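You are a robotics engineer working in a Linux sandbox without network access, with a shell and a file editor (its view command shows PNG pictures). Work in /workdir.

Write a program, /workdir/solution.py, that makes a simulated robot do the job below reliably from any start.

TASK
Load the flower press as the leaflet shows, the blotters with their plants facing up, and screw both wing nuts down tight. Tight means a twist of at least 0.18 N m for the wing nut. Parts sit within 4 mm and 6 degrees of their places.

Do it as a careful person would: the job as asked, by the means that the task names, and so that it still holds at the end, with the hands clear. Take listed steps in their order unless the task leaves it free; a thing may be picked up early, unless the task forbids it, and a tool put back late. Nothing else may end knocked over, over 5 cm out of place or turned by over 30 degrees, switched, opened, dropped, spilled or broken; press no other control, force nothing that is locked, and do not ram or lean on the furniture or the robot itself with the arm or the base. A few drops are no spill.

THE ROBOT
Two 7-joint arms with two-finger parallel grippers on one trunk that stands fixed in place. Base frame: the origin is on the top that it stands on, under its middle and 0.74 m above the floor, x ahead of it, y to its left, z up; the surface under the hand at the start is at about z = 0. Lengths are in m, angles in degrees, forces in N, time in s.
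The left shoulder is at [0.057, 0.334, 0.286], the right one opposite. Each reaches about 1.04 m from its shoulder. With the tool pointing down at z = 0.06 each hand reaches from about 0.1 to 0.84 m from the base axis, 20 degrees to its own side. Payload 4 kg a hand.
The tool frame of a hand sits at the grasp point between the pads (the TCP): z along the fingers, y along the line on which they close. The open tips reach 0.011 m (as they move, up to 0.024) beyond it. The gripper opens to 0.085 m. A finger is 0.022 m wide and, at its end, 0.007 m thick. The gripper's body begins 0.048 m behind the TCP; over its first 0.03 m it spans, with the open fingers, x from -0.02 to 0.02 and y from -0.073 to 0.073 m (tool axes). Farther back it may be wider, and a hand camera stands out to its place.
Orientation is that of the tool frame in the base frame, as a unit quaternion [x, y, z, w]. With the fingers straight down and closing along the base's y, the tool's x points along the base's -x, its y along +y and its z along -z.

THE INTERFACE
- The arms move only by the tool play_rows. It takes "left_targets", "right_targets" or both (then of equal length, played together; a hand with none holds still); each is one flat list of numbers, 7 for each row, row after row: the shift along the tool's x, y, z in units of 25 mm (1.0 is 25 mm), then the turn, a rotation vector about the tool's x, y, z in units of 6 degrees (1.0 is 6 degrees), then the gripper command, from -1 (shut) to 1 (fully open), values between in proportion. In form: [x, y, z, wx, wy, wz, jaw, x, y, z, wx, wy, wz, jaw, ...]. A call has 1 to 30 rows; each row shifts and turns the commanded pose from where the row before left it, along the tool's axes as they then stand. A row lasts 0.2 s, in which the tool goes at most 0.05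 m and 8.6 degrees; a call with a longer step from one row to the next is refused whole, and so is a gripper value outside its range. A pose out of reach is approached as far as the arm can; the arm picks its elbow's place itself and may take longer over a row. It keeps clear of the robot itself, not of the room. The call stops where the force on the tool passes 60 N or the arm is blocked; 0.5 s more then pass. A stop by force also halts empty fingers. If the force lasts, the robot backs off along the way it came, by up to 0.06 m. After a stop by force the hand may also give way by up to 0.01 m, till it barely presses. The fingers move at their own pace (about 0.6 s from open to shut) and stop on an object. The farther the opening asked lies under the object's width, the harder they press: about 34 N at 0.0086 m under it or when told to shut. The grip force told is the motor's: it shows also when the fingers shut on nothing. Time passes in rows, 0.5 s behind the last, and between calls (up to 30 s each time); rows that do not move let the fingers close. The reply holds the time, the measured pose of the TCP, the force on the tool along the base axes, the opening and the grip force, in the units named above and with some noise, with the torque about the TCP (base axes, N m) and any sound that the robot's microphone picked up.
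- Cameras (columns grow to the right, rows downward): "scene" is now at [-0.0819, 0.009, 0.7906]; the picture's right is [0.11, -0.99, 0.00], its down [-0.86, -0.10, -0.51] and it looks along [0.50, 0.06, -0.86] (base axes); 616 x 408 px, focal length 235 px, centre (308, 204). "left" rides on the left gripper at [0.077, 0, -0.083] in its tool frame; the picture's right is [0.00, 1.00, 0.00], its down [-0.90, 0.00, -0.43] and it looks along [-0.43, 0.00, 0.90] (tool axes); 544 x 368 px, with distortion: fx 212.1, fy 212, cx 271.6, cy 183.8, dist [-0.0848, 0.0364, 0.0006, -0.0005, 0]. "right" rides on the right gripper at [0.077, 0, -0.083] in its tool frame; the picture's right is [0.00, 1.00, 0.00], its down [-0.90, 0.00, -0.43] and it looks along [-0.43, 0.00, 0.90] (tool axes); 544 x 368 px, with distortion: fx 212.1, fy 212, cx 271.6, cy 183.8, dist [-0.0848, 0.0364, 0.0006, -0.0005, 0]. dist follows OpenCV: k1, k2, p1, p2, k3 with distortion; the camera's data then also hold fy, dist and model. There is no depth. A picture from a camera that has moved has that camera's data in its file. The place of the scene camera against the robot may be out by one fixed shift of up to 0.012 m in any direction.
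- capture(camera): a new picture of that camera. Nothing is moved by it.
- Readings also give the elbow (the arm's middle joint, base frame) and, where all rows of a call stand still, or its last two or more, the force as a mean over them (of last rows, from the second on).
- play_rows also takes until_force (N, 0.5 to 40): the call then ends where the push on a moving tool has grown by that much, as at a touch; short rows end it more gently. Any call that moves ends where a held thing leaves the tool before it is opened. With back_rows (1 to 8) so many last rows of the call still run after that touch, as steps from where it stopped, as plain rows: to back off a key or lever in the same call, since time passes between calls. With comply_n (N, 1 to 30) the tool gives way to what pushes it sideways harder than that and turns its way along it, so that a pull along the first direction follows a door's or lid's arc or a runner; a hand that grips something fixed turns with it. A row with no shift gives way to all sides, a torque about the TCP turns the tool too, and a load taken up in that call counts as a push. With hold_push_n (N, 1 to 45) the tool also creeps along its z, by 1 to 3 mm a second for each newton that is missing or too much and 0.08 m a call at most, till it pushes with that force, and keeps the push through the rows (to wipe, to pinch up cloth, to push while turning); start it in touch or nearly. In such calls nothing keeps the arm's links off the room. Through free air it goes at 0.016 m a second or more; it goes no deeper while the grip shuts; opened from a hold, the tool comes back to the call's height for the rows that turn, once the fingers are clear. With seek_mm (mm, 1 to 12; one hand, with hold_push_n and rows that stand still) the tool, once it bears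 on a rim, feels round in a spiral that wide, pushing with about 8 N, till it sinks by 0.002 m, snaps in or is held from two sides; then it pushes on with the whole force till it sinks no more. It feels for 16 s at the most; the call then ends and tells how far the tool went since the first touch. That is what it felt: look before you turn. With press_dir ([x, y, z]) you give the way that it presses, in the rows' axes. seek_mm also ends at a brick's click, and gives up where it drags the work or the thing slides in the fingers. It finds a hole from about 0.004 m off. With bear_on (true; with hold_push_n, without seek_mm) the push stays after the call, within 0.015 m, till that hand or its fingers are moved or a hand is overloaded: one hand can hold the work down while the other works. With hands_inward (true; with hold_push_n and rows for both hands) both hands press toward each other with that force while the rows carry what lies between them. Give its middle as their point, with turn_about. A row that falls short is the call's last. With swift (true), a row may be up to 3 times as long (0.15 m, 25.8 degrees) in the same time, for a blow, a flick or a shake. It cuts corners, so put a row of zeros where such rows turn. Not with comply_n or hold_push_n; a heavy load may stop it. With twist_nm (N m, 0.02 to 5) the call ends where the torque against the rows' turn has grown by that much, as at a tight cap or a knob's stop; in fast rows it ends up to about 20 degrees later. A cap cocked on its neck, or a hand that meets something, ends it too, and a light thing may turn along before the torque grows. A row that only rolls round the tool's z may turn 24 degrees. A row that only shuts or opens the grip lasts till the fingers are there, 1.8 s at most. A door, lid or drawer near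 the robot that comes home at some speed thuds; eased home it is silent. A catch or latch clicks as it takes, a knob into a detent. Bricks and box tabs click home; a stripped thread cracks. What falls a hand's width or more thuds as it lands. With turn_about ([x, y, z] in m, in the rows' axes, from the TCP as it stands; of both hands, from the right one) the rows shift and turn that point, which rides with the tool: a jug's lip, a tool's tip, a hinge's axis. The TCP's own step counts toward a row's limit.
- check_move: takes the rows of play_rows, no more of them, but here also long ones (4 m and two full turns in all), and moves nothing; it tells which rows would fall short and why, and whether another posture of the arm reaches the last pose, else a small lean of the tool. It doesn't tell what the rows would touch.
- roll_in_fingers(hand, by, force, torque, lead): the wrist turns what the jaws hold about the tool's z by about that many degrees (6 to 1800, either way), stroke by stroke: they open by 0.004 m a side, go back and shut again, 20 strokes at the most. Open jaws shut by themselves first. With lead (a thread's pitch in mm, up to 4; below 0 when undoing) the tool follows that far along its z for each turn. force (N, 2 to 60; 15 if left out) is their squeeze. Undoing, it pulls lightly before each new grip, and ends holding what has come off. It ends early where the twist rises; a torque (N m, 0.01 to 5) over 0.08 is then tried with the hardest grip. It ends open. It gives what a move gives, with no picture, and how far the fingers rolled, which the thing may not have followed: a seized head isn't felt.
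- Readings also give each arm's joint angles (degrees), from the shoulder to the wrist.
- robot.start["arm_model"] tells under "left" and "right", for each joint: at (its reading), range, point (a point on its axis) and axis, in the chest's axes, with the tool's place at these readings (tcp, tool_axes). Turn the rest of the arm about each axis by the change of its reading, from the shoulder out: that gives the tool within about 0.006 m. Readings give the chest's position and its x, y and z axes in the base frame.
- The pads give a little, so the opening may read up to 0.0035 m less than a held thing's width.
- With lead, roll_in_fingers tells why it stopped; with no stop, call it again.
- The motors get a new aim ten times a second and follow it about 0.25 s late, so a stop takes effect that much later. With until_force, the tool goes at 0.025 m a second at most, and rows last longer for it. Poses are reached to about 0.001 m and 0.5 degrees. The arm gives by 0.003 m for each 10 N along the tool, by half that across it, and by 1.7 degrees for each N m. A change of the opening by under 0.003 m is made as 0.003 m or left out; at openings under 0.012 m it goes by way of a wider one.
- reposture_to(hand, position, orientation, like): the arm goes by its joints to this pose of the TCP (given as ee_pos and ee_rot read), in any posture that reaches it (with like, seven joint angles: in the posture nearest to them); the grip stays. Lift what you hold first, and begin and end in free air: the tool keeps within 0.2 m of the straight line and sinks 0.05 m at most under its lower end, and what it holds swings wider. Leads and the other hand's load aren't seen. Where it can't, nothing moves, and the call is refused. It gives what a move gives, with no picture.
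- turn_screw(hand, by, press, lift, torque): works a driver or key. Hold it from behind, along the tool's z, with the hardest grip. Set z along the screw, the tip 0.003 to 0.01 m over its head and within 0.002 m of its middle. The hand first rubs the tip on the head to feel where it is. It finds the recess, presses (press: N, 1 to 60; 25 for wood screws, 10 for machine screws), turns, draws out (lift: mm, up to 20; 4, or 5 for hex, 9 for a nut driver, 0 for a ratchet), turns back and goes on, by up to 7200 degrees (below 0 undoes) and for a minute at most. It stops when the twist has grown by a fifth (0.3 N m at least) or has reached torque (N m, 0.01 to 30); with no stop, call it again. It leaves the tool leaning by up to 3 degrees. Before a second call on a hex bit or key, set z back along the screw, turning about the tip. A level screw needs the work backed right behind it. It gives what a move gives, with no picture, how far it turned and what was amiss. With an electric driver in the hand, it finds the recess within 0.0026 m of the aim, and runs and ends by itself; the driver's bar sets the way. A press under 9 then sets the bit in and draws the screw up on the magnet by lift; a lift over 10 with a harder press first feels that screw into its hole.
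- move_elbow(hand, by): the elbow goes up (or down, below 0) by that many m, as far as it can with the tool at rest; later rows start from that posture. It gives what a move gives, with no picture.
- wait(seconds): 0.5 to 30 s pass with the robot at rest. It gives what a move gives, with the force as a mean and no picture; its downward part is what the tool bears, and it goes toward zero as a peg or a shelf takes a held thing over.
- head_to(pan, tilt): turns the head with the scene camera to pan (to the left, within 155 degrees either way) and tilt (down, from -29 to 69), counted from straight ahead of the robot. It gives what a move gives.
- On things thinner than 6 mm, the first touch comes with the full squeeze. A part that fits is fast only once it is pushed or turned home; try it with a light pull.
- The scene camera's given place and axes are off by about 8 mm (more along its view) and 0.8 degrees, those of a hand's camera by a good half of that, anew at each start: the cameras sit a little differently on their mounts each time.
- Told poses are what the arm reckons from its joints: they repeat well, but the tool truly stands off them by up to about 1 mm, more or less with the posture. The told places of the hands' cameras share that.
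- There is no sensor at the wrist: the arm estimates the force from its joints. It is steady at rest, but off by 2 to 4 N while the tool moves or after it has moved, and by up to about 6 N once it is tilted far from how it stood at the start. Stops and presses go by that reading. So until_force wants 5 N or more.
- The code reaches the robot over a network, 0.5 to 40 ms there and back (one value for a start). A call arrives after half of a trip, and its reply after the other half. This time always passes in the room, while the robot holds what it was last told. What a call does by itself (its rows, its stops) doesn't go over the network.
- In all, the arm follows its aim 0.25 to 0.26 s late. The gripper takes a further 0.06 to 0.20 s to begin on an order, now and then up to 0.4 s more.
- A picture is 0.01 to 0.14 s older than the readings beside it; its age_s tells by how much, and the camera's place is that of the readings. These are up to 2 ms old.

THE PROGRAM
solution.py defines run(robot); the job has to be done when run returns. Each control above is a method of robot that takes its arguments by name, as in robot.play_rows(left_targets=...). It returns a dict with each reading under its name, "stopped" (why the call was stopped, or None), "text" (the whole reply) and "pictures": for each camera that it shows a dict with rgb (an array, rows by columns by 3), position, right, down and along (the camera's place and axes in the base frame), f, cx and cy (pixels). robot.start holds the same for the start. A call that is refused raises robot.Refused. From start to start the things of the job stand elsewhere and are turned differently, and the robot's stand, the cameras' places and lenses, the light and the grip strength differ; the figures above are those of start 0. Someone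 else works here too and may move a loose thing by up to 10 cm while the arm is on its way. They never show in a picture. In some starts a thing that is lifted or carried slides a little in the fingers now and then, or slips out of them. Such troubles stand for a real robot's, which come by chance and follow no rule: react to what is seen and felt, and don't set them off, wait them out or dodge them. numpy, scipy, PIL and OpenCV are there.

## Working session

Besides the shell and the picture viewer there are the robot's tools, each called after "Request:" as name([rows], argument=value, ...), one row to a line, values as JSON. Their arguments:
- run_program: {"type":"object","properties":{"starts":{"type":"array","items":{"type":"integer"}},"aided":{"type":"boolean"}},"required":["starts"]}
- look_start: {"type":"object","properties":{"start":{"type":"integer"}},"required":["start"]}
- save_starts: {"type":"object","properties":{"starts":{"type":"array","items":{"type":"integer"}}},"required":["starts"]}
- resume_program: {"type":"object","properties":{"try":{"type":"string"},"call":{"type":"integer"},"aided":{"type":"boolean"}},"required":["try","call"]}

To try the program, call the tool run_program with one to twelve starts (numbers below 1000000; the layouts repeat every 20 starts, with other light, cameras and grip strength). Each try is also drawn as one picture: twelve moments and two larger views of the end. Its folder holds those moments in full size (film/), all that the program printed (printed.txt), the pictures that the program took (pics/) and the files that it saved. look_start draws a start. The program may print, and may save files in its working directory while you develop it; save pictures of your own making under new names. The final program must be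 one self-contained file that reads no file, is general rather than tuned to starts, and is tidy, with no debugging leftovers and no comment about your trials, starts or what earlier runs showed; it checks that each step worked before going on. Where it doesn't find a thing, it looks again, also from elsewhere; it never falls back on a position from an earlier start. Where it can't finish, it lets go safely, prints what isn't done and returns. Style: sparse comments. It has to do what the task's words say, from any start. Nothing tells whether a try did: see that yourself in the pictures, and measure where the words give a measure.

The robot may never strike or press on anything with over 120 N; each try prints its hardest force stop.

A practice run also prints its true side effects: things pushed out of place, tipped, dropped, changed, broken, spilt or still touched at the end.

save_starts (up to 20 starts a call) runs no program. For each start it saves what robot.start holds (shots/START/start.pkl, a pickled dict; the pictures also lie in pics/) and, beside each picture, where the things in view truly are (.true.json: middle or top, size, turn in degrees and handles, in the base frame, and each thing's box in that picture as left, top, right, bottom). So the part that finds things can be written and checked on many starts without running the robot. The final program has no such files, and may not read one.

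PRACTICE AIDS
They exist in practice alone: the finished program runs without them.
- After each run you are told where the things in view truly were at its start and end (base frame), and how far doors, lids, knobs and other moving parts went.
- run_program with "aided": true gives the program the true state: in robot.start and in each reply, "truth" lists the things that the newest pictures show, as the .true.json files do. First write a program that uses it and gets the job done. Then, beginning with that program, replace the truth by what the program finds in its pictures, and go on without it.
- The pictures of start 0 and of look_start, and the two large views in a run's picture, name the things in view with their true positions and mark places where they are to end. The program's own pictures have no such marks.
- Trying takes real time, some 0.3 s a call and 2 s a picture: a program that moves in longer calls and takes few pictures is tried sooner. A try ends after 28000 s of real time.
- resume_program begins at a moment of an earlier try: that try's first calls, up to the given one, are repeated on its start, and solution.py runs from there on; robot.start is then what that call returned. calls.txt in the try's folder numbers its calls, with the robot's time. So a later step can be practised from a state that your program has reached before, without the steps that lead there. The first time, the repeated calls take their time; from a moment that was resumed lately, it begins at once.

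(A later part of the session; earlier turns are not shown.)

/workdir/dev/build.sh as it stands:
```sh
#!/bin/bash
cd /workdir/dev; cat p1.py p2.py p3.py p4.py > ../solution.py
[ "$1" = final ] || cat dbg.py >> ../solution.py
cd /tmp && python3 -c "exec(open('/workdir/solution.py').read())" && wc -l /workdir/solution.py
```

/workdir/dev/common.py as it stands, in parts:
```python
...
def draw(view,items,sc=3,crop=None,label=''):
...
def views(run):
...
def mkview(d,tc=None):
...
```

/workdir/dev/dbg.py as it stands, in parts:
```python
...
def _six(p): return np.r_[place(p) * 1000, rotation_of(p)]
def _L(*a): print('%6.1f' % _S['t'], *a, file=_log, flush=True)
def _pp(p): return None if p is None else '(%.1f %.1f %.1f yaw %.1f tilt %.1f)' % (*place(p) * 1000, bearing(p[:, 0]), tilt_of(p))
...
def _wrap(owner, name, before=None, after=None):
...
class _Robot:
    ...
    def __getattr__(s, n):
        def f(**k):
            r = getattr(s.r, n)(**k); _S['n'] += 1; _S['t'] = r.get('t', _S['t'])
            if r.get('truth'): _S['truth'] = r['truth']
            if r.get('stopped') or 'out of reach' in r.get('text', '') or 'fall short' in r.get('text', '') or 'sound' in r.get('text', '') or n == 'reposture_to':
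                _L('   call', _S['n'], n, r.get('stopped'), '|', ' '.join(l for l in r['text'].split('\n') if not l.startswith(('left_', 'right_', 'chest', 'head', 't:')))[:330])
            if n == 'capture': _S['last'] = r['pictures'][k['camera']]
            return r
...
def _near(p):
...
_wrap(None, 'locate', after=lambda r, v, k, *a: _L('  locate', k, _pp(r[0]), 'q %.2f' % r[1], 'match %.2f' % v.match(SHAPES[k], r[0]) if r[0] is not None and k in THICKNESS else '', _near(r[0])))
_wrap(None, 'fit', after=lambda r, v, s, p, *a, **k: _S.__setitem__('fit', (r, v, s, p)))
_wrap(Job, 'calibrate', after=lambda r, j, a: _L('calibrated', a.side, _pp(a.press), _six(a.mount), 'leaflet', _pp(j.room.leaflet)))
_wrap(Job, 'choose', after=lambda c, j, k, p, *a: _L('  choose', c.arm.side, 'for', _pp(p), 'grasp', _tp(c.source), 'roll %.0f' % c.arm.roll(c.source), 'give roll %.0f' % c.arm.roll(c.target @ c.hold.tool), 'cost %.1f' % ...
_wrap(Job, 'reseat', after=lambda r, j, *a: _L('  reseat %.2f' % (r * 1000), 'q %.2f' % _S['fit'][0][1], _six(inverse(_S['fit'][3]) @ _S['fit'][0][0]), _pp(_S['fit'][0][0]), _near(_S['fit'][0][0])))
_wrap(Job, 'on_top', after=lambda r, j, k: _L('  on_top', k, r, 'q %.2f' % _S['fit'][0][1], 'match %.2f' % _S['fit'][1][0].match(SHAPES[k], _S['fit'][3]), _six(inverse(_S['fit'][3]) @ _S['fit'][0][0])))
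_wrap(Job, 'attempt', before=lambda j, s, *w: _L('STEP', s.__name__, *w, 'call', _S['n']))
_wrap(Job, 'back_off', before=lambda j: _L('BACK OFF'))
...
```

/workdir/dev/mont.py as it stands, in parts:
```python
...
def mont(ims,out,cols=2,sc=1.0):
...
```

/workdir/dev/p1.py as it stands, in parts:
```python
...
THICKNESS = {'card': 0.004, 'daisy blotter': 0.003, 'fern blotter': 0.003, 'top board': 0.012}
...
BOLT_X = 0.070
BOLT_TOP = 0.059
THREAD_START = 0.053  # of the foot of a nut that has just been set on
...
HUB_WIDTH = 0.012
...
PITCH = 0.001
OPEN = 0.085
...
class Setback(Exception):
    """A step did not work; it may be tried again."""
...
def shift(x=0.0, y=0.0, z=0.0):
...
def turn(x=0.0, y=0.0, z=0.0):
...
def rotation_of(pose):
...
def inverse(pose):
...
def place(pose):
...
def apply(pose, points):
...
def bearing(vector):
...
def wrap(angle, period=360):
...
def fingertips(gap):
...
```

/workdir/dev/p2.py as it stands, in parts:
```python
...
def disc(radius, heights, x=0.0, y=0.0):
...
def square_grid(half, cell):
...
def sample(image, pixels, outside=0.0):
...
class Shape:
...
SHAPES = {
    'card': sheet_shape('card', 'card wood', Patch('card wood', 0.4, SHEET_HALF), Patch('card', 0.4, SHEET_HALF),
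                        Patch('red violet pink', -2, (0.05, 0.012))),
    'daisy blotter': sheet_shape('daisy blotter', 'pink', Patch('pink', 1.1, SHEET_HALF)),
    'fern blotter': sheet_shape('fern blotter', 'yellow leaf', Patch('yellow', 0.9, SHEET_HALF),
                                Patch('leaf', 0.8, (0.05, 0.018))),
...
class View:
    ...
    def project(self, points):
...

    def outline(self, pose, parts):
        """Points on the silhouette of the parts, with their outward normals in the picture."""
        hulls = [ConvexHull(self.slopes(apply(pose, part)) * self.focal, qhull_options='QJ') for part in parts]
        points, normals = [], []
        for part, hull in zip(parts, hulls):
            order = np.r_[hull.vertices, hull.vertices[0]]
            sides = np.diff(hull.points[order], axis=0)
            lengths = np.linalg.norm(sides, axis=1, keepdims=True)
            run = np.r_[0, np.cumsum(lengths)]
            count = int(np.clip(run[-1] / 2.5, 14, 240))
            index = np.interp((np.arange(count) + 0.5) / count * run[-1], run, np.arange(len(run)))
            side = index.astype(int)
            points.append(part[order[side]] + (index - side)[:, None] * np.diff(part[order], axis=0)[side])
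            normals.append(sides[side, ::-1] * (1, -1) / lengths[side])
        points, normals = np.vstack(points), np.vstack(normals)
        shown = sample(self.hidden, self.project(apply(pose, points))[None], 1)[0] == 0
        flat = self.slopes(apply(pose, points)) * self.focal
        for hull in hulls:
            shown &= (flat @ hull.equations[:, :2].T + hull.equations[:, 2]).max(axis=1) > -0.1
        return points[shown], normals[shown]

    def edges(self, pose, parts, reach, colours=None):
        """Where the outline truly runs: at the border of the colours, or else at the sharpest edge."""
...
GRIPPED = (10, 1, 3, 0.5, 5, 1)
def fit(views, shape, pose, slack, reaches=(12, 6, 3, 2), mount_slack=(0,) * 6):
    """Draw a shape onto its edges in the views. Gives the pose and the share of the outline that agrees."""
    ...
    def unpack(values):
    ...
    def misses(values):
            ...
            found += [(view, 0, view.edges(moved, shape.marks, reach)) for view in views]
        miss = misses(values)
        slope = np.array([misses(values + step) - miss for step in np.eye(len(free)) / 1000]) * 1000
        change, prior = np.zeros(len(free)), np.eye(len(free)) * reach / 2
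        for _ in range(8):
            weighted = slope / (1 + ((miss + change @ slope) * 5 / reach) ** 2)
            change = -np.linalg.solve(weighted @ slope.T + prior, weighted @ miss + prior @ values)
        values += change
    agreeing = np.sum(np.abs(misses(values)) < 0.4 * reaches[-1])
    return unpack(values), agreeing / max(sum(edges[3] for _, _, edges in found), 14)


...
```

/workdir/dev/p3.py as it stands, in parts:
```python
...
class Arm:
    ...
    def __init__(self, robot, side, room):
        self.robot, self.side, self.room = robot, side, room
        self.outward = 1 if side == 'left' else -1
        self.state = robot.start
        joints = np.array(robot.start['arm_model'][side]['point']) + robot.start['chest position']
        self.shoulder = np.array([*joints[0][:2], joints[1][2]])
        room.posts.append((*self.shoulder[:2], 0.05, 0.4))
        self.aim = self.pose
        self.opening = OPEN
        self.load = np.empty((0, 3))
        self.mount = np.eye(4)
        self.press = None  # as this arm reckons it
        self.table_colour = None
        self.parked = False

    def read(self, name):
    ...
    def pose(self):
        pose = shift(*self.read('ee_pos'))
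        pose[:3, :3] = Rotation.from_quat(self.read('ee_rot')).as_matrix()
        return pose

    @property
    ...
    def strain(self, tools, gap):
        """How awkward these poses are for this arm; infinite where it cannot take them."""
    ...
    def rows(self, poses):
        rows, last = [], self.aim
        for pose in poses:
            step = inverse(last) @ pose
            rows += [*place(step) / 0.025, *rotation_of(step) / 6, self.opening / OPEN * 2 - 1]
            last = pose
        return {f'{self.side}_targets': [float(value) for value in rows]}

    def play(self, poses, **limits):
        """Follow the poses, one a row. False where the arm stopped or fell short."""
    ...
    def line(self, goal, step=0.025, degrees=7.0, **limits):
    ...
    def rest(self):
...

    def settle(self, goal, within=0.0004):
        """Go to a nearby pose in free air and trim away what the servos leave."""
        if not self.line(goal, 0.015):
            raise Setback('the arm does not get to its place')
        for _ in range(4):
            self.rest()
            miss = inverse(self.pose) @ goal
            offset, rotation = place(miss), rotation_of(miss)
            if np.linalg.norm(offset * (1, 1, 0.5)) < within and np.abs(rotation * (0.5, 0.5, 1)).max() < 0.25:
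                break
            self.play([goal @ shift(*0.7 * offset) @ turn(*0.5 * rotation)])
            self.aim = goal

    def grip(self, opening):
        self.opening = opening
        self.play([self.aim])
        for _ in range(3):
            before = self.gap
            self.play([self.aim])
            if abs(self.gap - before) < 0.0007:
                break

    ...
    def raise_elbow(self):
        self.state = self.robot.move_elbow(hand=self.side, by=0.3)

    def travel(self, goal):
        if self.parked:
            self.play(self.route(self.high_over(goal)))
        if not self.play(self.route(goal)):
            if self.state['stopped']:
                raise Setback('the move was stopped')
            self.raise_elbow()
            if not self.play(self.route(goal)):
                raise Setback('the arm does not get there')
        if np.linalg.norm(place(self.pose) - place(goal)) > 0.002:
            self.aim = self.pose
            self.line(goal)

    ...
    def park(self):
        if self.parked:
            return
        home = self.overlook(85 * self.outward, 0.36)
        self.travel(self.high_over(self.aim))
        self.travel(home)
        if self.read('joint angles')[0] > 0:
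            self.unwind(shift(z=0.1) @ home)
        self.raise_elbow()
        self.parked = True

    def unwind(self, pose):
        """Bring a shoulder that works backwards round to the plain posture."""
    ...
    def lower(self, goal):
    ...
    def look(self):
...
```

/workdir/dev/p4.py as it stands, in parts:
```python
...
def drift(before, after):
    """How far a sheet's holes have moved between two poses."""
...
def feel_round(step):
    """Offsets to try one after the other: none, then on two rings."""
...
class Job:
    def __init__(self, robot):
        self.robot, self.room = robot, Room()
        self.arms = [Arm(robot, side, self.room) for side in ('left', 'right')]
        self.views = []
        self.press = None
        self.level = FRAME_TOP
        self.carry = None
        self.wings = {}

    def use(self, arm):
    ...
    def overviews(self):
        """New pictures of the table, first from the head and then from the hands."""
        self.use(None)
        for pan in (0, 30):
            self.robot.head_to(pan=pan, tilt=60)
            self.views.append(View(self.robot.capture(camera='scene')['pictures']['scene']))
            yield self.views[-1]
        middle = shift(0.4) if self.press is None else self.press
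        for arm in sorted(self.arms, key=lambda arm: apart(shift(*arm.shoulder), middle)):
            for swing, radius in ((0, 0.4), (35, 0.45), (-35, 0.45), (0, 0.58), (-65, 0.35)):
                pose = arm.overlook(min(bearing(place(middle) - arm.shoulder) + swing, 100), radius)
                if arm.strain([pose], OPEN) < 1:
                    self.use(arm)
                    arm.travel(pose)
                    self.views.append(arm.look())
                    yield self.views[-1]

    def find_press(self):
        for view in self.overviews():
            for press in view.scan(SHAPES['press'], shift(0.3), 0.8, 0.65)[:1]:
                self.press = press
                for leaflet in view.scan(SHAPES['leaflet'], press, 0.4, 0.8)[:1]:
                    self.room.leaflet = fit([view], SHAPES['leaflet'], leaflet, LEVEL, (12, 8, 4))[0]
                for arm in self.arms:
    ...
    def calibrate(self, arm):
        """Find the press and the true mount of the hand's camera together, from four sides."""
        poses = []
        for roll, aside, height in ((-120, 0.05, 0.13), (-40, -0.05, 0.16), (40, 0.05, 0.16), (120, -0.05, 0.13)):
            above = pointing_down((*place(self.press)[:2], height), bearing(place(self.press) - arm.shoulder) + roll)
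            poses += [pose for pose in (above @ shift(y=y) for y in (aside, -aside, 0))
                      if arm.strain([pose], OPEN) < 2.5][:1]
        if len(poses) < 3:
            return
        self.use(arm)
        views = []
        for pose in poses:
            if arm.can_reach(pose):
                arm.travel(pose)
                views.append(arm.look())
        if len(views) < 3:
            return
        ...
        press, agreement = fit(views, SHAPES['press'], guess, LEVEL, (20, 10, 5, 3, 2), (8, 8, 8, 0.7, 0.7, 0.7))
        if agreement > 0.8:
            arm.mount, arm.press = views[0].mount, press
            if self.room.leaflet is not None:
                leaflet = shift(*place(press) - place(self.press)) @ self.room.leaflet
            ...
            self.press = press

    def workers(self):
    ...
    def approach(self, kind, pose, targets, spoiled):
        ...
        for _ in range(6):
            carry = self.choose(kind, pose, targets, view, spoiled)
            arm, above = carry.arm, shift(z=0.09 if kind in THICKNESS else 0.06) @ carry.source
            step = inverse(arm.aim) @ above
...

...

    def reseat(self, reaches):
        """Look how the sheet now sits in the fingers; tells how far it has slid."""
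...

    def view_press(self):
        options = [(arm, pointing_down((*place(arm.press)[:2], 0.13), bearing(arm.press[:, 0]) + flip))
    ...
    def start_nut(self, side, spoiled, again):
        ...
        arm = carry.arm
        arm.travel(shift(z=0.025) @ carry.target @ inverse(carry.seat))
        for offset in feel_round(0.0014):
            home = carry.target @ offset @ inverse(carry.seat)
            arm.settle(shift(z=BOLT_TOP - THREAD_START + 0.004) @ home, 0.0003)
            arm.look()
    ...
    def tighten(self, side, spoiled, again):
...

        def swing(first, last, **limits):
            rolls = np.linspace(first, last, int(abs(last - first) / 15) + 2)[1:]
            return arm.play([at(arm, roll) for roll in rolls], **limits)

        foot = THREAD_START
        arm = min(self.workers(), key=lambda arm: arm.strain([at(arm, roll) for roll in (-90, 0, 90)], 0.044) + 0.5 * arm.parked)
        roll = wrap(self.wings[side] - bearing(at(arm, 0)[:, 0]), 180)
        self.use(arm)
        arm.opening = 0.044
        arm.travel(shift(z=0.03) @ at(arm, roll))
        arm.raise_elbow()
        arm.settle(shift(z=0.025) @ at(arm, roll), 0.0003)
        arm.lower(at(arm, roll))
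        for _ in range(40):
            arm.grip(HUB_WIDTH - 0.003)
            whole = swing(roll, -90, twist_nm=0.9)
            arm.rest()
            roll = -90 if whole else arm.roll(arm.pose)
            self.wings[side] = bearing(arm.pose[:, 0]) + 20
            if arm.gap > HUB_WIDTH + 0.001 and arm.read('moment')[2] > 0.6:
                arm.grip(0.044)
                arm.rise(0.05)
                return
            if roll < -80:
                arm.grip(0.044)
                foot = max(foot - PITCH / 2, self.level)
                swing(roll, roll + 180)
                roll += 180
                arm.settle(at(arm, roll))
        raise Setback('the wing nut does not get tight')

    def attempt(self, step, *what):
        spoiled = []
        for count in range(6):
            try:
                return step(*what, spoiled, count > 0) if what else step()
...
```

Request:
resume_program(try="013_start0", call=1232, aided=true)

```text
start 0: the program ran to its end; ended at 1411 s after 62 calls; force stops 0; side effects: fp nut1 is still touched; picture: runs/014_start0/film.png
truly, at the start (base frame, m): corrugated card middle [0.56, 0.428, 0.016], turned -137.0 degrees; daisy blotter middle [0.255, 0.029, 0.016], turned -154.0 degrees; corrugated card middle [0.294, -0.052, 0.016], turned -154.0 degrees; fern blotter middle [0.622, 0.362, 0.016], turned -137.0 degrees; corrugated card middle [0.216, 0.11, 0.016], turned -154.0 degrees; press top board middle [0.683, 0.297, 0.02], turned -137.0 degrees; wing nut middle [0.427, 0.434, 0.009], turned 65.0 degrees; wing nut middle [0.413, 0.363, 0.009], turned 84.0 degrees; sheet rest middle [0.255, 0.029, 0.007], turned -154.0 degrees; flower press leaflet middle [0.655, 0.041, 0.133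], turned -137.0 degrees; press bottom board middle [0.453, 0.198, 0.032], turned -135.0 degrees; six-sided mold tube middle [0.117, -0.088, 0.038], turned -143.0 degrees; round mold tube middle [0.163, -0.191, 0.038], turned -135.0 degrees; square mold tube middle [0.064, -0.156, 0.038], turned -123.0 degrees; ark mast middle [0.725, 0.795, 0.068], turned -135.0 degrees; sheet rest middle [0.622, 0.362, 0.007], turned -137.0 degrees
truly, at the end (base frame, m): corrugated card middle [0.453, 0.195, 0.034], turned -134.0 degrees; daisy blotter middle [0.453, 0.197, 0.023], turned -134.0 degrees; corrugated card middle [0.454, 0.197, 0.02], turned -134.0 degrees; fern blotter middle [0.453, 0.196, 0.03], turned -134.0 degrees; corrugated card middle [0.454, 0.198, 0.027], turned -134.0 degrees; press top board middle [0.454, 0.196, 0.042], turned -135.0 degrees; wing nut middle [0.404, 0.147, 0.056], turned -159.0 degrees; wing nut middle [0.503, 0.246, 0.056], turned -139.0 degrees; press bottom board middle [0.453, 0.197, 0.033], turned -135.0 degrees; sheet rest middle [0.623, 0.36, 0.007], turned -137.0 degrees; flower press leaflet middle [0.655, 0.041, 0.133], turned -137.0 degrees; candle mold leaflet middle [0.133, -0.494, 0.133], turned -135.0 degrees; sheet rest middle [0.255, 0.029, 0.007], turned -154.0 degrees; wick pin middle [-0.138, -0.491, 0.052], turned -135.0 degrees
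 [(0, 0.047)]
0 yaw 70 z 0.0748 0.0123 29.4 0.55 [(-160.0, 0.047), (-87.0, 0.047)] [(0, 0.047)]
1 yaw 60 z 0.0747 0.0123 29.3 0.46 [(-160.0, 0.047), (-97.0, 0.047)] [(0, 0.047)]
2 yaw 50 z 0.0747 0.0129 30.6 0.62 [(-160.0, 0.047), (-106.0, 0.047)] [(0, 0.047)]
3 yaw 40 z 0.0747 0.0132 31.7 0.75 [(-160.0, 0.047), (-115.0, 0.047)] [(0, 0.047)]
4 yaw 31 z 0.0745 0.0137 32.8 0.83 [(-160.0, 0.047), (-123.0, 0.047)] [(0, 0.047)]
5 yaw 21 z 0.0745 0.0143 33.9 0.8 [(-160.0, 0.047), (-132.0, 0.047)] [(0, 0.047)]
6 yaw 11 z 0.0743 0.0157 33.1 1.04 [(-160.0, 0.047), (-139.0, 0.047)] [(0, 0.047)]
7 yaw 1 z 0.0743 0.0171 34.2 1.2 [(-160.0, 0.047), (-146.0, 0.047)] [(0, 0.047)]
8 yaw -9 z 0.0742 0.0185 34.0 1.3 [(-160.0, 0.047), (-154.0, 0.047)] [(0, 0.047)]
9 yaw -19 z 0.0741 0.0196 33.6 1.27 [(-160.0, 0.047), (-161.0, 0.047)] [(0, 0.047)]
10 yaw -28 z 0.0744 0.0213 34.2 1.42 [(-160.0, 0.047), (-169.0, 0.047)] [(0, 0.047)]
11 yaw -38 z 0.0743 0.0216 34.2 1.62 [(-160.0, 0.047), (-178.0, 0.047)] [(0, 0.047)]
0 yaw -25 z 0.0744 0.014 33.6 0.79 [(-160.0, 0.047), (-178.0, 0.047)] [(0, 0.047)]
-1 yaw -11 z 0.0752 0.012 29.0 -0.08 [(-160.0, 0.047), (-178.0, 0.048)] [(1, 0.048)]
-2 yaw 4 z 0.0754 0.0123 30.0 0.03 [(-159.0, 0.047), (-178.0, 0.048)] [(1, 0.049)]
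-3 yaw 19 z 0.0752 0.012 28.4 0.03 [(-159.0, 0.047), (-178.0, 0.047)] [(2, 0.049)]
-4 yaw 32 z 0.0753 0.0151 34.0 -0.86 [(-159.0, 0.047), (-177.0, 0.047)] [(2, 0.049)]
-5 yaw 46 z 0.0752 0.0193 33.7 -1.17 [(-159.0, 0.047), (-170.0, 0.047)] [(2, 0.049)]
-6 yaw 62 z 0.0748 0.0193 33.9 -1.19 [(-159.0, 0.047), (-155.0, 0.047)] [(2, 0.049)]
-7 yaw 77 z 0.0747 0.0188 33.9 -0.97 [(-159.0, 0.047), (-139.0, 0.047)] [(2, 0.049)]
t: 1394.1
left_ee_pos: [0.501, 0.2468, 0.0743]
left_ee_rot: [0.945, -0.328, -0.003, 0.0]
left_wrist_force: [-0.5, 4.4, 0.1]
left_mean force: [-0.52, 4.25, 0.03]
left_moment: [-0.37, -0.09, 1.62]
left_finger_gap: 0.0216
left_gripper_force: 34.2
left_joint angles: [14.1, 36.2, 5.2, 104.0, -4.6, 40.3, 31.9]
left_elbow: [0.3029, 0.274, 0.625]
right_ee_pos: [0.0921, -0.688, 0.3297]
right_ee_rot: [0.737, -0.676, -0.002, 0.002]
right_wrist_force: [1.3, -2.1, -2.9]
right_mean force: [1.27, -2.23, -2.92]
right_moment: [0.26, 0.32, 0.51]
right_finger_gap: 0.0851
right_gripper_force: 0.1
right_joint angles: [-31.3, 10.5, 64.4, 96.3, -9.3, 79.2, 12.1]
right_elbow: [0.1249, -0.38, 0.699]
chest position: [0.0001, 0.0002, 0.2859]
chest axes: [[1.0, 0.0, 0.0], [0.0, 1.0, 0.0], [0.0, 0.0, 1.0]]
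head pan, tilt: [0.0, 60.0]
```

Request:
resume_program(try="013_start0", call=1245, aided=true)

```text
start 0: the program ran to its end; ended at 1442 s after 92 calls; force stops 0; side effects: fp nut1 is still touched; picture: runs/015_start0/film.png
truly, at the start (base frame, m): corrugated card middle [0.56, 0.428, 0.016], turned -137.0 degrees; daisy blotter middle [0.255, 0.029, 0.016], turned -154.0 degrees; corrugated card middle [0.294, -0.052, 0.016], turned -154.0 degrees; fern blotter middle [0.622, 0.362, 0.016], turned -137.0 degrees; corrugated card middle [0.216, 0.11, 0.016], turned -154.0 degrees; press top board middle [0.683, 0.297, 0.02], turned -137.0 degrees; wing nut middle [0.427, 0.434, 0.009], turned 65.0 degrees; wing nut middle [0.413, 0.363, 0.009], turned 84.0 degrees; sheet rest middle [0.255, 0.029, 0.007], turned -154.0 degrees; flower press leaflet middle [0.655, 0.041, 0.133], turned -137.0 degrees; press bottom board middle [0.453, 0.198, 0.032], turned -135.0 degrees; six-sided mold tube middle [0.117, -0.088, 0.038], turned -143.0 degrees; round mold tube middle [0.163, -0.191, 0.038], turned -135.0 degrees; square mold tube middle [0.064, -0.156, 0.038], turned -123.0 degrees; ark mast middle [0.725, 0.795, 0.068], turned -135.0 degrees; sheet rest middle [0.622, 0.362, 0.007], turned -137.0 degrees
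truly, at the end (base frame, m): corrugated card middle [0.452, 0.198, 0.024], turned -135.0 degrees; press top board middle [0.45, 0.2, 0.045], turned -135.0 degrees; wing nut middle [0.496, 0.252, 0.06], turned 113.0 degrees; press bottom board middle [0.45, 0.2, 0.036], turned -135.0 degrees; sheet rest middle [0.623, 0.36, 0.007], turned -137.0 degrees; flower press leaflet middle [0.655, 0.041, 0.133], turned -137.0 degrees; candle mold leaflet middle [0.133, -0.494, 0.133], turned -135.0 degrees; sheet rest middle [0.255, 0.029, 0.007], turned -154.0 degrees; wick pin middle [-0.138, -0.491, 0.052], turned -135.0 degrees
 0.059)]
9 yaw 158 z 0.0817 0.0 27.5 0.01 [(-158.0, 0.048), (113.0, 0.047)] [(12, 0.057)]
10 yaw 148 z 0.0828 0.0 27.1 0.06 [(-158.0, 0.048), (113.0, 0.047)] [(14, 0.059)]
11 yaw 138 z 0.0831 0.0 27.5 0.05 [(-158.0, 0.048), (112.0, 0.047)] [(15, 0.06)]
12 yaw 128 z 0.0834 0.0 27.6 0.09 [(-158.0, 0.048), (112.0, 0.047)] [(16, 0.06)]
13 yaw 118 z 0.0813 0.0 27.7 0.19 [(-158.0, 0.048), (113.0, 0.047)] [(13, 0.058)]
14 yaw 109 z 0.0826 0.0 27.6 0.13 [(-158.0, 0.048), (113.0, 0.047)] [(13, 0.058)]
15 yaw 109 z 0.0829 0.0 27.7 0.13 [(-158.0, 0.048), (113.0, 0.047)] [(14, 0.058)]
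16 yaw 109 z 0.0829 0.0 27.1 0.13 [(-158.0, 0.048), (113.0, 0.047)] [(14, 0.059)]
17 yaw 109 z 0.0829 0.0 27.3 0.12 [(-158.0, 0.048), (113.0, 0.047)] [(14, 0.059)]
18 yaw 109 z 0.0828 0.0 27.4 0.13 [(-158.0, 0.048), (113.0, 0.047)] [(14, 0.059)]
19 yaw 109 z 0.0828 0.0 27.1 0.12 [(-158.0, 0.048), (113.0, 0.047)] [(14, 0.059)]
20 yaw 109 z 0.0828 0.0 27.3 0.12 [(-158.0, 0.048), (113.0, 0.047)] [(14, 0.059)]
21 yaw 109 z 0.0828 0.0 27.3 0.09 [(-158.0, 0.048), (113.0, 0.047)] [(14, 0.059)]
0 yaw 124 z 0.0823 0.0 27.1 0.02 [(-158.0, 0.048), (113.0, 0.047)] [(12, 0.058)]
-1 yaw 139 z 0.0829 0.0 27.2 -0.06 [(-158.0, 0.048), (113.0, 0.049)] [(11, 0.058)]
-2 yaw 154 z 0.0827 0.0 27.7 0.02 [(-159.0, 0.048), (113.0, 0.049)] [(10, 0.058)]
-3 yaw 169 z 0.082 0.0 24.2 -0.02 [(-158.0, 0.048), (113.0, 0.048)] [(11, 0.057)]
-4 yaw -176 z 0.0819 0.0 24.4 0.18 [(-158.0, 0.048), (113.0, 0.048)] [(10, 0.056)]
-5 yaw -161 z 0.082 0.0 27.3 -0.07 [(113.0, 0.048)] [(10, 0.057)]
-6 yaw -146 z 0.0822 0.0 27.4 -0.04 [(113.0, 0.048)] [(10, 0.056)]
-7 yaw -131 z 0.0816 0.0 27.5 -0.07 [(113.0, 0.048)] [(9, 0.055)]
t: 1426.3
left_ee_pos: [0.5115, 0.2467, 0.0828]
left_ee_rot: [0.578, 0.816, 0.009, 0.012]
left_wrist_force: [6.0, 2.9, 1.9]
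left_mean force: [6.16, 2.85, 1.95]
left_moment: [-0.19, 0.2, 0.09]
left_finger_gap: 0.0
left_gripper_force: 27.3
left_joint angles: [-24.0, 97.0, -116.9, 102.1, 93.4, 117.3, 175.4]
left_elbow: [0.4362, 0.514, 0.2398]
right_ee_pos: [0.0922, -0.688, 0.3297]
right_ee_rot: [0.737, -0.676, -0.002, 0.002]
right_wrist_force: [0.9, -3.1, -1.9]
right_mean force: [0.97, -3.07, -1.92]
right_moment: [0.39, 0.23, 0.47]
right_finger_gap: 0.0851
right_gripper_force: 0.1
right_joint angles: [-31.3, 10.5, 64.4, 96.3, -9.3, 79.2, 12.1]
right_elbow: [0.1261, -0.38, 0.699]
chest position: [0.0001, 0.0002, 0.2859]
chest axes: [[1.0, 0.0, 0.0], [0.0, 1.0, 0.0], [0.0, 0.0, 1.0]]
head pan, tilt: [0.0, 60.0]
```

```bash
cd /workdir && head -12 runs/015_start0/printed.txt; head -2 runs/014_start0/printed.txt
```

```text
start yaw -101 z 0.0768 0.016 21.0 0.39 [(-159.0, 0.048), (113.0, 0.048)] [(7, 0.053)]
0 yaw -111 z 0.0771 0.0188 30.0 0.64 [(113.0, 0.048)] [(7, 0.054)]
1 yaw -121 z 0.077 0.0199 33.6 0.69 [(113.0, 0.048)] [(7, 0.054)]
2 yaw -131 z 0.0781 0.0204 33.6 0.58 [(113.0, 0.049)] [(7, 0.055)]
3 yaw -141 z 0.0798 0.0213 33.9 0.48 [(113.0, 0.051)] [(7, 0.057)]
4 yaw -151 z 0.0805 0.0216 34.0 0.33 [(113.0, 0.052)] [(7, 0.057)]
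5 yaw -162 z 0.0811 0.0104 30.0 -0.02 [(113.0, 0.054)] [(2, 0.055)]
6 yaw -173 z 0.0821 0.0056 16.5 -0.06 [(113.0, 0.054)] [(5, 0.058)]
7 yaw 178 z 0.0815 0.0 8.7 0.1 [(-158.0, 0.048), (113.0, 0.052)] [(8, 0.059)]
8 yaw 168 z 0.0815 0.0 8.6 0.06 [(-158.0, 0.048), (113.0, 0.05)] [(9, 0.059)]
9 yaw 158 z 0.0817 0.0 27.5 0.01 [(-158.0, 0.048), (113.0, 0.047)] [(12, 0.057)]
10 yaw 148 z 0.0828 0.0 27.1 0.06 [(-158.0, 0.048), (113.0, 0.047)] [(14, 0.059)]
start yaw 79 z 0.0749 0.0129 10.3 0.26 [(-160.0, 0.047), (-77.0, 0.047)] [(0, 0.047)]
0 yaw 70 z 0.0748 0.0123 29.4 0.55 [(-160.0, 0.047), (-87.0, 0.047)] [(0, 0.047)]
```

```bash
cd /workdir/dev && cat > zoom.py <<'EOF'
from common import *
V=views(sys.argv[1]); box_=eval(sys.argv[2]); sc=float(sys.argv[3]); ims=[]
for n in sys.argv[4:]:
    im=Image.fromarray(np.array(V[int(n)]['picture']['rgb']).astype('uint8')).crop(box_); ImageDraw.Draw(im).text((1,1),n,fill=(255,0,0)); ims.append(im)
mont(ims,'/tmp/m.png',min(len(ims),max(1,int(1500/sc/(box_[2]-box_[0])))),sc)
EOF
python3 zoom.py 013_start0 "(245,185,295,270)" 6 110 111 112 113 116
```

```text
(no output)
```

View /tmp/m.png

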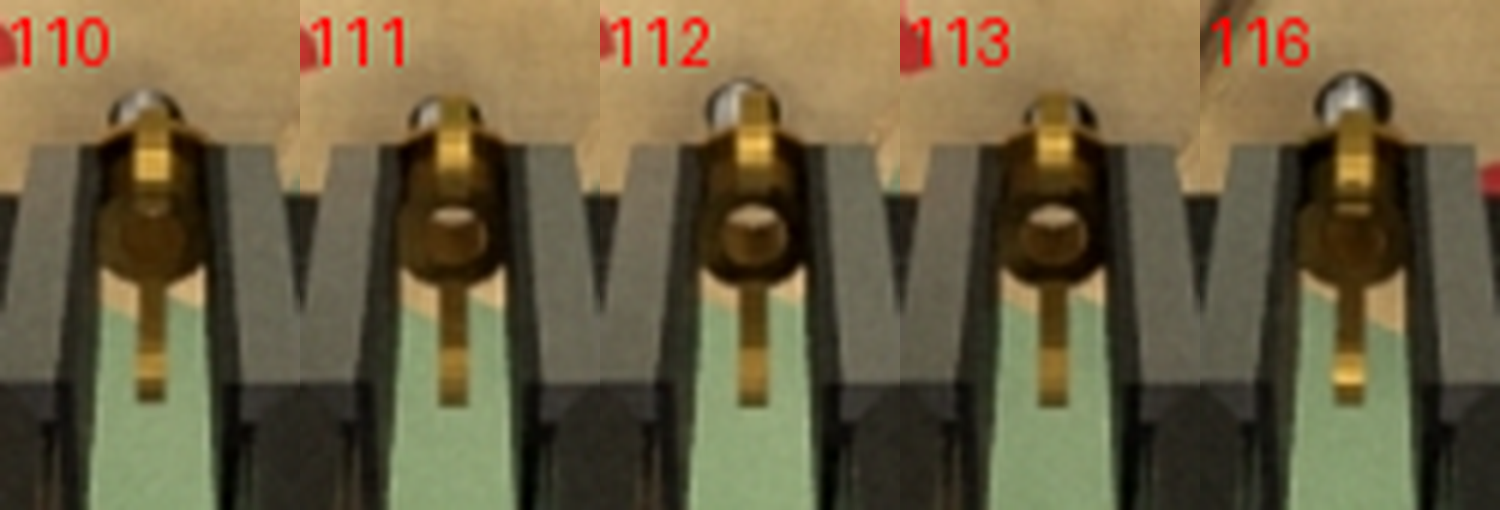

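```bash
cd /workdir/dev && cat > t_bolt.py <<'EOF'
from common import *
V=views('013_start0'); P=shift(.4523,.1961)@turn(z=45.1); ims=[]
B=Shape('grey cream',0,[],[disc(0.0028,[-0.011,0])],[disc(0.0026,[0])])
for n in (107,109,110,111,112,113,114,115,116):
    v=mkview(V[n])
    for s in (-1,1):
        g=P@shift(s*BOLT_X,0,BOLT_TOP); px=v.project(place(g))
        if not(10<px[0]<534 and 10<px[1]<358) or v.hidden[int(px[1]),int(px[0])]: continue
        p,q=fit([v],B,g,(2,2,0,0,0,0),(4,3,2))
        print(n,s,place(p)*1000,round(q,2)); ims.append(draw(v,[(p,B.parts),(p,B.marks)],8,(300,300),f'{n} {s}'))
mont(ims,'/tmp/m.png',5)
EOF
python3 t_bolt.py
```

```text
107 -1 [402.85 145.5   59.  ] 0.75
107 1 [502.42 246.62  59.  ] 0.68
110 -1 [405.18 144.63  59.  ] 0.63
110 1 [501.54 244.79  59.  ] 0.6
111 -1 [402.57 145.62  59.  ] 0.5
111 1 [501.31 244.67  59.  ] 0.67
112 -1 [402.6  146.71  59.  ] 0.47
112 1 [501.6  244.69  59.  ] 0.7
113 -1 [402.72 145.72  59.  ] 0.43
113 1 [501.48 244.61  59.  ] 0.62
114 1 [502.96 245.97  59.  ] 0.49
116 -1 [402.52 145.46  59.  ] 0.5
116 1 [502.85 244.19  59.  ] 0.47
```

View /tmp/m.png

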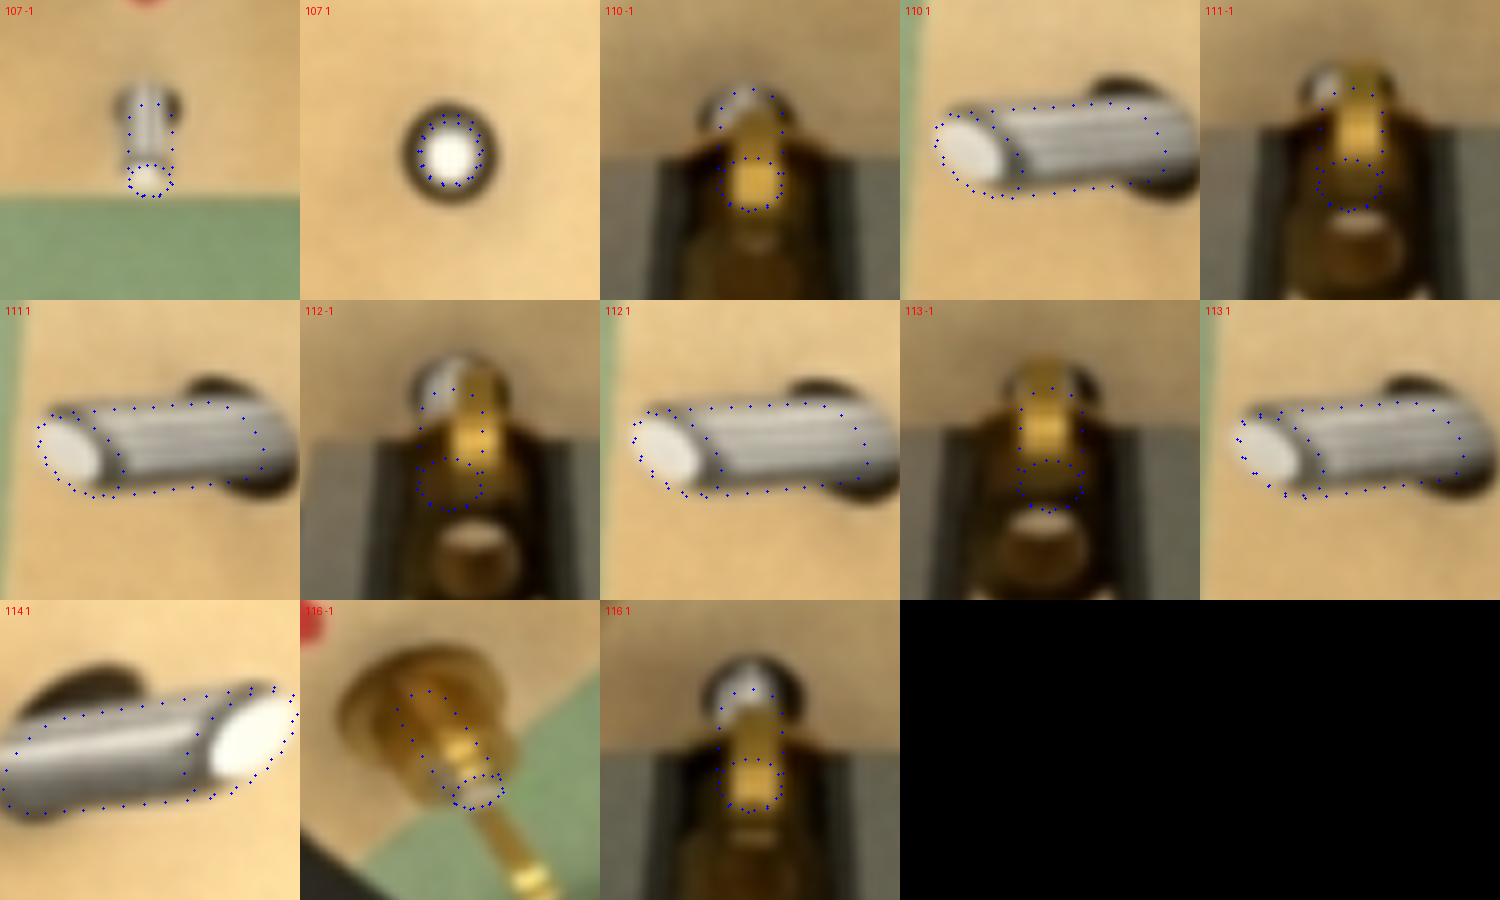

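```bash
cd /workdir/dev && cat > ed.py <<'EOF'
def sub(f,a,b,n=1):
    f='/workdir/dev/'+f; s=open(f).read(); assert s.count(a)>=1,('missing',a[:70]); assert n==0 or s.count(a)==n,('count',s.count(a),a[:70]); open(f,'w').write(s.replace(a,b))
def between(f,a,b,new):
    f='/workdir/dev/'+f; s=open(f).read(); i=s.index(a); j=s.index(b,i+1) if b else len(s); open(f,'w').write(s[:i]+new+s[j:])
EOF
cat > /tmp/e.py <<'EOF'
import sys; sys.path.insert(0,'/workdir/dev')
from ed import *
sub('p2.py','''    def outline(self, pose, parts):''','''    def bolt_tip(self, due):
        """The pose of the bright end of a bolt that is due near here."""
        stencil = square_grid(0.008, 0.0002)
        radius = np.linalg.norm(stencil, axis=2)
        flat, rim = radius < 0.0021, abs(radius - 0.003) < 0.0005
        blue = sample(self.logs[..., 2], self.project(apply(due, stencil)))
        contrast = cv2.filter2D(blue, -1, flat / flat.sum() - rim / rim.sum()) * (radius < 0.0035)
        best = np.unravel_index(contrast.argmax(), contrast.shape)
        return due @ shift(*stencil[best]), contrast[best]

    def finger_middle(self):
        """How far to the side of the tool's axis the shut fingers are seen."""
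        across = np.linspace(-0.013, 0.013, 260)
        lines = [[(0.011, y, z) for y in across] for z in np.arange(0.01, 0.02, 0.001)]
        rise = np.gradient(sample(self.rgb[..., 1], self.project(apply(self.tool, lines))), axis=1)
        return np.median(across[rise[:, :90].argmin(axis=1)] + across[170 + rise[:, 170:].argmax(axis=1)]) / 2

    def outline(self, pose, parts):''')
sub('p2.py','''    agreeing = np.sum(np.abs(misses(values)) < 0.4 * reaches[-1])
    return unpack(values), agreeing / max(sum(edges[3] for _, _, edges in found), 14)''',
'''    weights = np.concatenate([np.full(len(points), 1 / max(count, 14)) for _, _, (points, _, _, count) in found])
    return unpack(values), weights @ (np.abs(misses(values)) < 0.4 * reaches[-1]) / len(found)''')

sub('p3.py','''        self.aim = self.pose
        self.opening = OPEN''','''        self.middle = np.eye(4)  # between the fingers, from the told TCP
        self.aim = self.pose
        self.opening = OPEN''')
sub('p3.py','''.as_matrix()
        return pose
''','''.as_matrix()
        return pose @ self.middle
''')
sub('p3.py','''            step = inverse(last) @ pose
''','''            step = self.middle @ inverse(last) @ pose @ inverse(self.middle)
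''')
between('p3.py','    def settle(','    def grip(','''    def settle(self, goal, within=0.0005):
        """Come down to a pose in free air; rise and come again to trim away what the joints' friction leaves."""
        trim = np.eye(4)
        for _ in range(4):
            above = shift(z=0.008) @ goal
            if not self.line(above @ trim, 0.015):
                raise Setback('the arm does not get to its place')
            self.aim = above
            self.line(goal, 0.005)
            self.rest()
            miss = inverse(self.pose) @ goal
            offset, rotation = place(miss), rotation_of(miss)
            if np.linalg.norm(offset * (1, 1, 0.5)) < within and np.abs(rotation * (0.5, 0.5, 1)).max() < 0.3:
                break
            trim = shift(*0.8 * offset) @ turn(*0.6 * rotation)

''')
sub('p3.py','''        self.state = self.robot.move_elbow(hand=self.side, by=0.3)
''','''        """The arm's small errors repeat when it always works in the same posture."""
        self.state = self.robot.move_elbow(hand=self.side, by=0.3)
''')
sub('p3.py','''        if np.linalg.norm(place(self.pose) - place(goal)) > 0.002:
''','''        self.raise_elbow()
        if np.linalg.norm(place(self.pose) - place(goal)) > 0.002:
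''')
sub('p3.py','''            self.unwind(shift(z=0.1) @ home)
        self.raise_elbow()
''','''            self.unwind(shift(z=0.1) @ home)
''')

sub('p4.py','''        views = []
        for pose in poses:''','''        views, arm.opening = [], 0
        for pose in poses:''')
sub('p4.py','''        if agreement > 0.8:
            arm.mount, arm.press = views[0].mount, press
''','''        if agreement > 0.7:
            arm.mount, arm.press = views[0].mount, press
            aside = shift(y=np.median([view.finger_middle() for view in views]))
            arm.middle, arm.aim = arm.middle @ aside, arm.aim @ aside
''')
sub('p4.py','0.09 if kind in THICKNESS else 0.06','0.09 if kind in THICKNESS else 0.045')
between('p4.py','    def reseat(','    def view_press(','''    def reseat(self):
        """Look how the sheet now sits in the fingers; tells how far it has slid."""
        carry = self.carry
        view, shape = carry.arm.look(), SHAPES[carry.kind]
        if carry.arm.gap < carry.hold.tight + 0.0015:
            raise Setback(f'the {carry.kind} slipped out of the fingers')
        before = view.tool @ carry.seat
        fits = [fit([view], shape, before, GRIPPED, (3, 2))]
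        if fits[0][1] < 0.8:
            for along, pitch, reaches in product(range(-15, 16, 3), (-6, -2, 2, 6), ((3, 2), (12, 6, 3, 2))):
                fits.append(fit([view], shape, before @ turn(y=pitch) @ shift(along / 1000), GRIPPED, reaches))
        pose, agreement = max(fits, key=lambda result: result[1])
        self.note = agreement, len(fits), before, pose
        if agreement < 0.55:
            raise Setback(f'the {carry.kind} sits badly in the fingers')
        carry.seat = inverse(view.tool) @ pose
        return drift(before, pose)

    def thread_sheet(self):
        """Bring the held sheet down over both bolts until the fingertips are just clear of the stack."""
        carry, arm = self.carry, self.carry.arm

        def at(underside):
            lift = underside + THICKNESS[carry.kind] - carry.target[2, 3]
            return shift(z=lift) @ carry.target @ offsets[0] @ inverse(carry.seat)

        offsets = feel_round(0.0015)
        arm.travel(at(0.1))
        self.reseat()
        for _ in range(9):
            arm.line(at(0.08))
            arm.settle(at(BOLT_TOP + 0.004))
            if self.reseat() > 0.0008:
                continue
            if arm.lower(at(BOLT_TOP - 0.009)) and self.reseat() < 0.0015:
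                tips = apply(arm.aim, fingertips(carry.hold.width))[:, 2].min()
                arm.lower(shift(z=self.level + 0.001 - min(tips, BOLT_TOP - 0.009)) @ arm.aim)
                return
            arm.rise(0.02, 0.005)
            offsets.pop(0)
        raise Setback(f'the {carry.kind} does not go onto the bolts')

''')
sub('p4.py','''        arm.travel(shift(z=0.025) @ carry.target @ inverse(carry.seat))
        for offset in feel_round(0.0014):
            home = carry.target @ offset @ inverse(carry.seat)
''','''        arm.look()
        arm.travel(shift(z=0.045) @ carry.target @ inverse(carry.seat))
        due = shift(z=BOLT_TOP - THREAD_START) @ carry.target
        tip, contrast = arm.look().bolt_tip(due)
        if contrast > 0.08:
            carry.target = tip @ inverse(due) @ carry.target
        for offset in feel_round(0.0014):
            home = carry.target @ offset @ inverse(carry.seat)
''')
between('p4.py','''        def swing(first''','    def attempt(','''        def swing(first, last, **limits):
            rolls = np.linspace(first, last, int(abs(last - first) / 7.6) + 2)[1:]
            arm.play([at(arm, roll) for roll in rolls], **limits)
            return arm.roll(arm.aim)

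        foot = THREAD_START
        arm = min(self.workers(), key=lambda arm: arm.strain([at(arm, roll) for roll in (-90, 0, 90)], 0.044) + 0.5 * arm.parked)
        roll = wrap(self.wings[side] - bearing(at(arm, 20)[:, 0]), 180) + 20
        self.use(arm)
        arm.opening = 0.044
        arm.travel(shift(z=0.035) @ at(arm, roll))
        arm.settle(shift(z=0.025) @ at(arm, roll))
        arm.lower(at(arm, roll))
        for _ in range(80):
            arm.grip(HUB_WIDTH - 0.003)
            roll = swing(roll, -70, twist_nm=0.6)
            arm.rest()
            for _ in range(8):
                if arm.gap < HUB_WIDTH + 0.0007:
                    break
                if arm.gap > HUB_WIDTH + 0.0035 or arm.read('gripper_force') > 19:
                    arm.grip(0.044)
                    arm.rise(0.05)
                    arm.look()
                    return
                roll = swing(roll, roll - 7, twist_nm=0.6)
                arm.rest()
            self.wings[side] = bearing(arm.pose[:, 0]) + 20
            if roll < -60:
                arm.grip(0.044)
                foot = max(foot - PITCH / 2, self.level)
                roll = swing(roll, roll + 195)
        raise Setback('the wing nut does not get tight')

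''')
between('dbg.py',"_wrap(Job, 'reseat'","_wrap(Job, 'on_top'",'''_wrap(Job, 'reseat', after=lambda r, j, *a: _L('  reseat %.2f' % (r * 1000), 'q %.2f n %d' % j.note[:2], _six(inverse(j.note[2]) @ j.note[3]), _pp(j.note[3]), _near(j.note[3])))
_wrap(View, 'bolt_tip', after=lambda r, v, d: _L('  bolt_tip', _pp(r[0]), 'c %.2f' % r[1], 'in tool', (v.tool[:3, :3].T @ (place(r[0]) - place(d))) * 1000, _near(v.tool @ shift(z=0.018))))
_wrap(View, 'finger_middle', after=lambda r, v: _L('  middle %.2f' % (r * 1000)))
''')
sub('dbg.py',"if r.get('stopped') or 'out of reach' in r.get('text', '')","if r.get('stopped') or (n != 'move_elbow' and 'out of reach' in r.get('text', ''))")
sub('dbg.py',"or 'sound' in r.get('text', '')","or any(w in r.get('text', '') for w in ('sound', 'thud', 'crack', 'hear'))")
sub('dbg.py',"_L('STEP', s.__name__, *w,","_L('STEP', *w,")
sub('dbg.py',"_L('calibrated', a.side,","_L('calibrated', a.side, _S.get('pq'),")
sub('dbg.py',"_S.__setitem__('fit', (r, v, s, p)))","(_S.__setitem__('fit', (r, v, s, p)), s is SHAPES['press'] and _S.__setitem__('pq', round(r[1], 2))))")
EOF
python3 /tmp/e.py && ./build.sh
```

```text
1143 /workdir/solution.py
```

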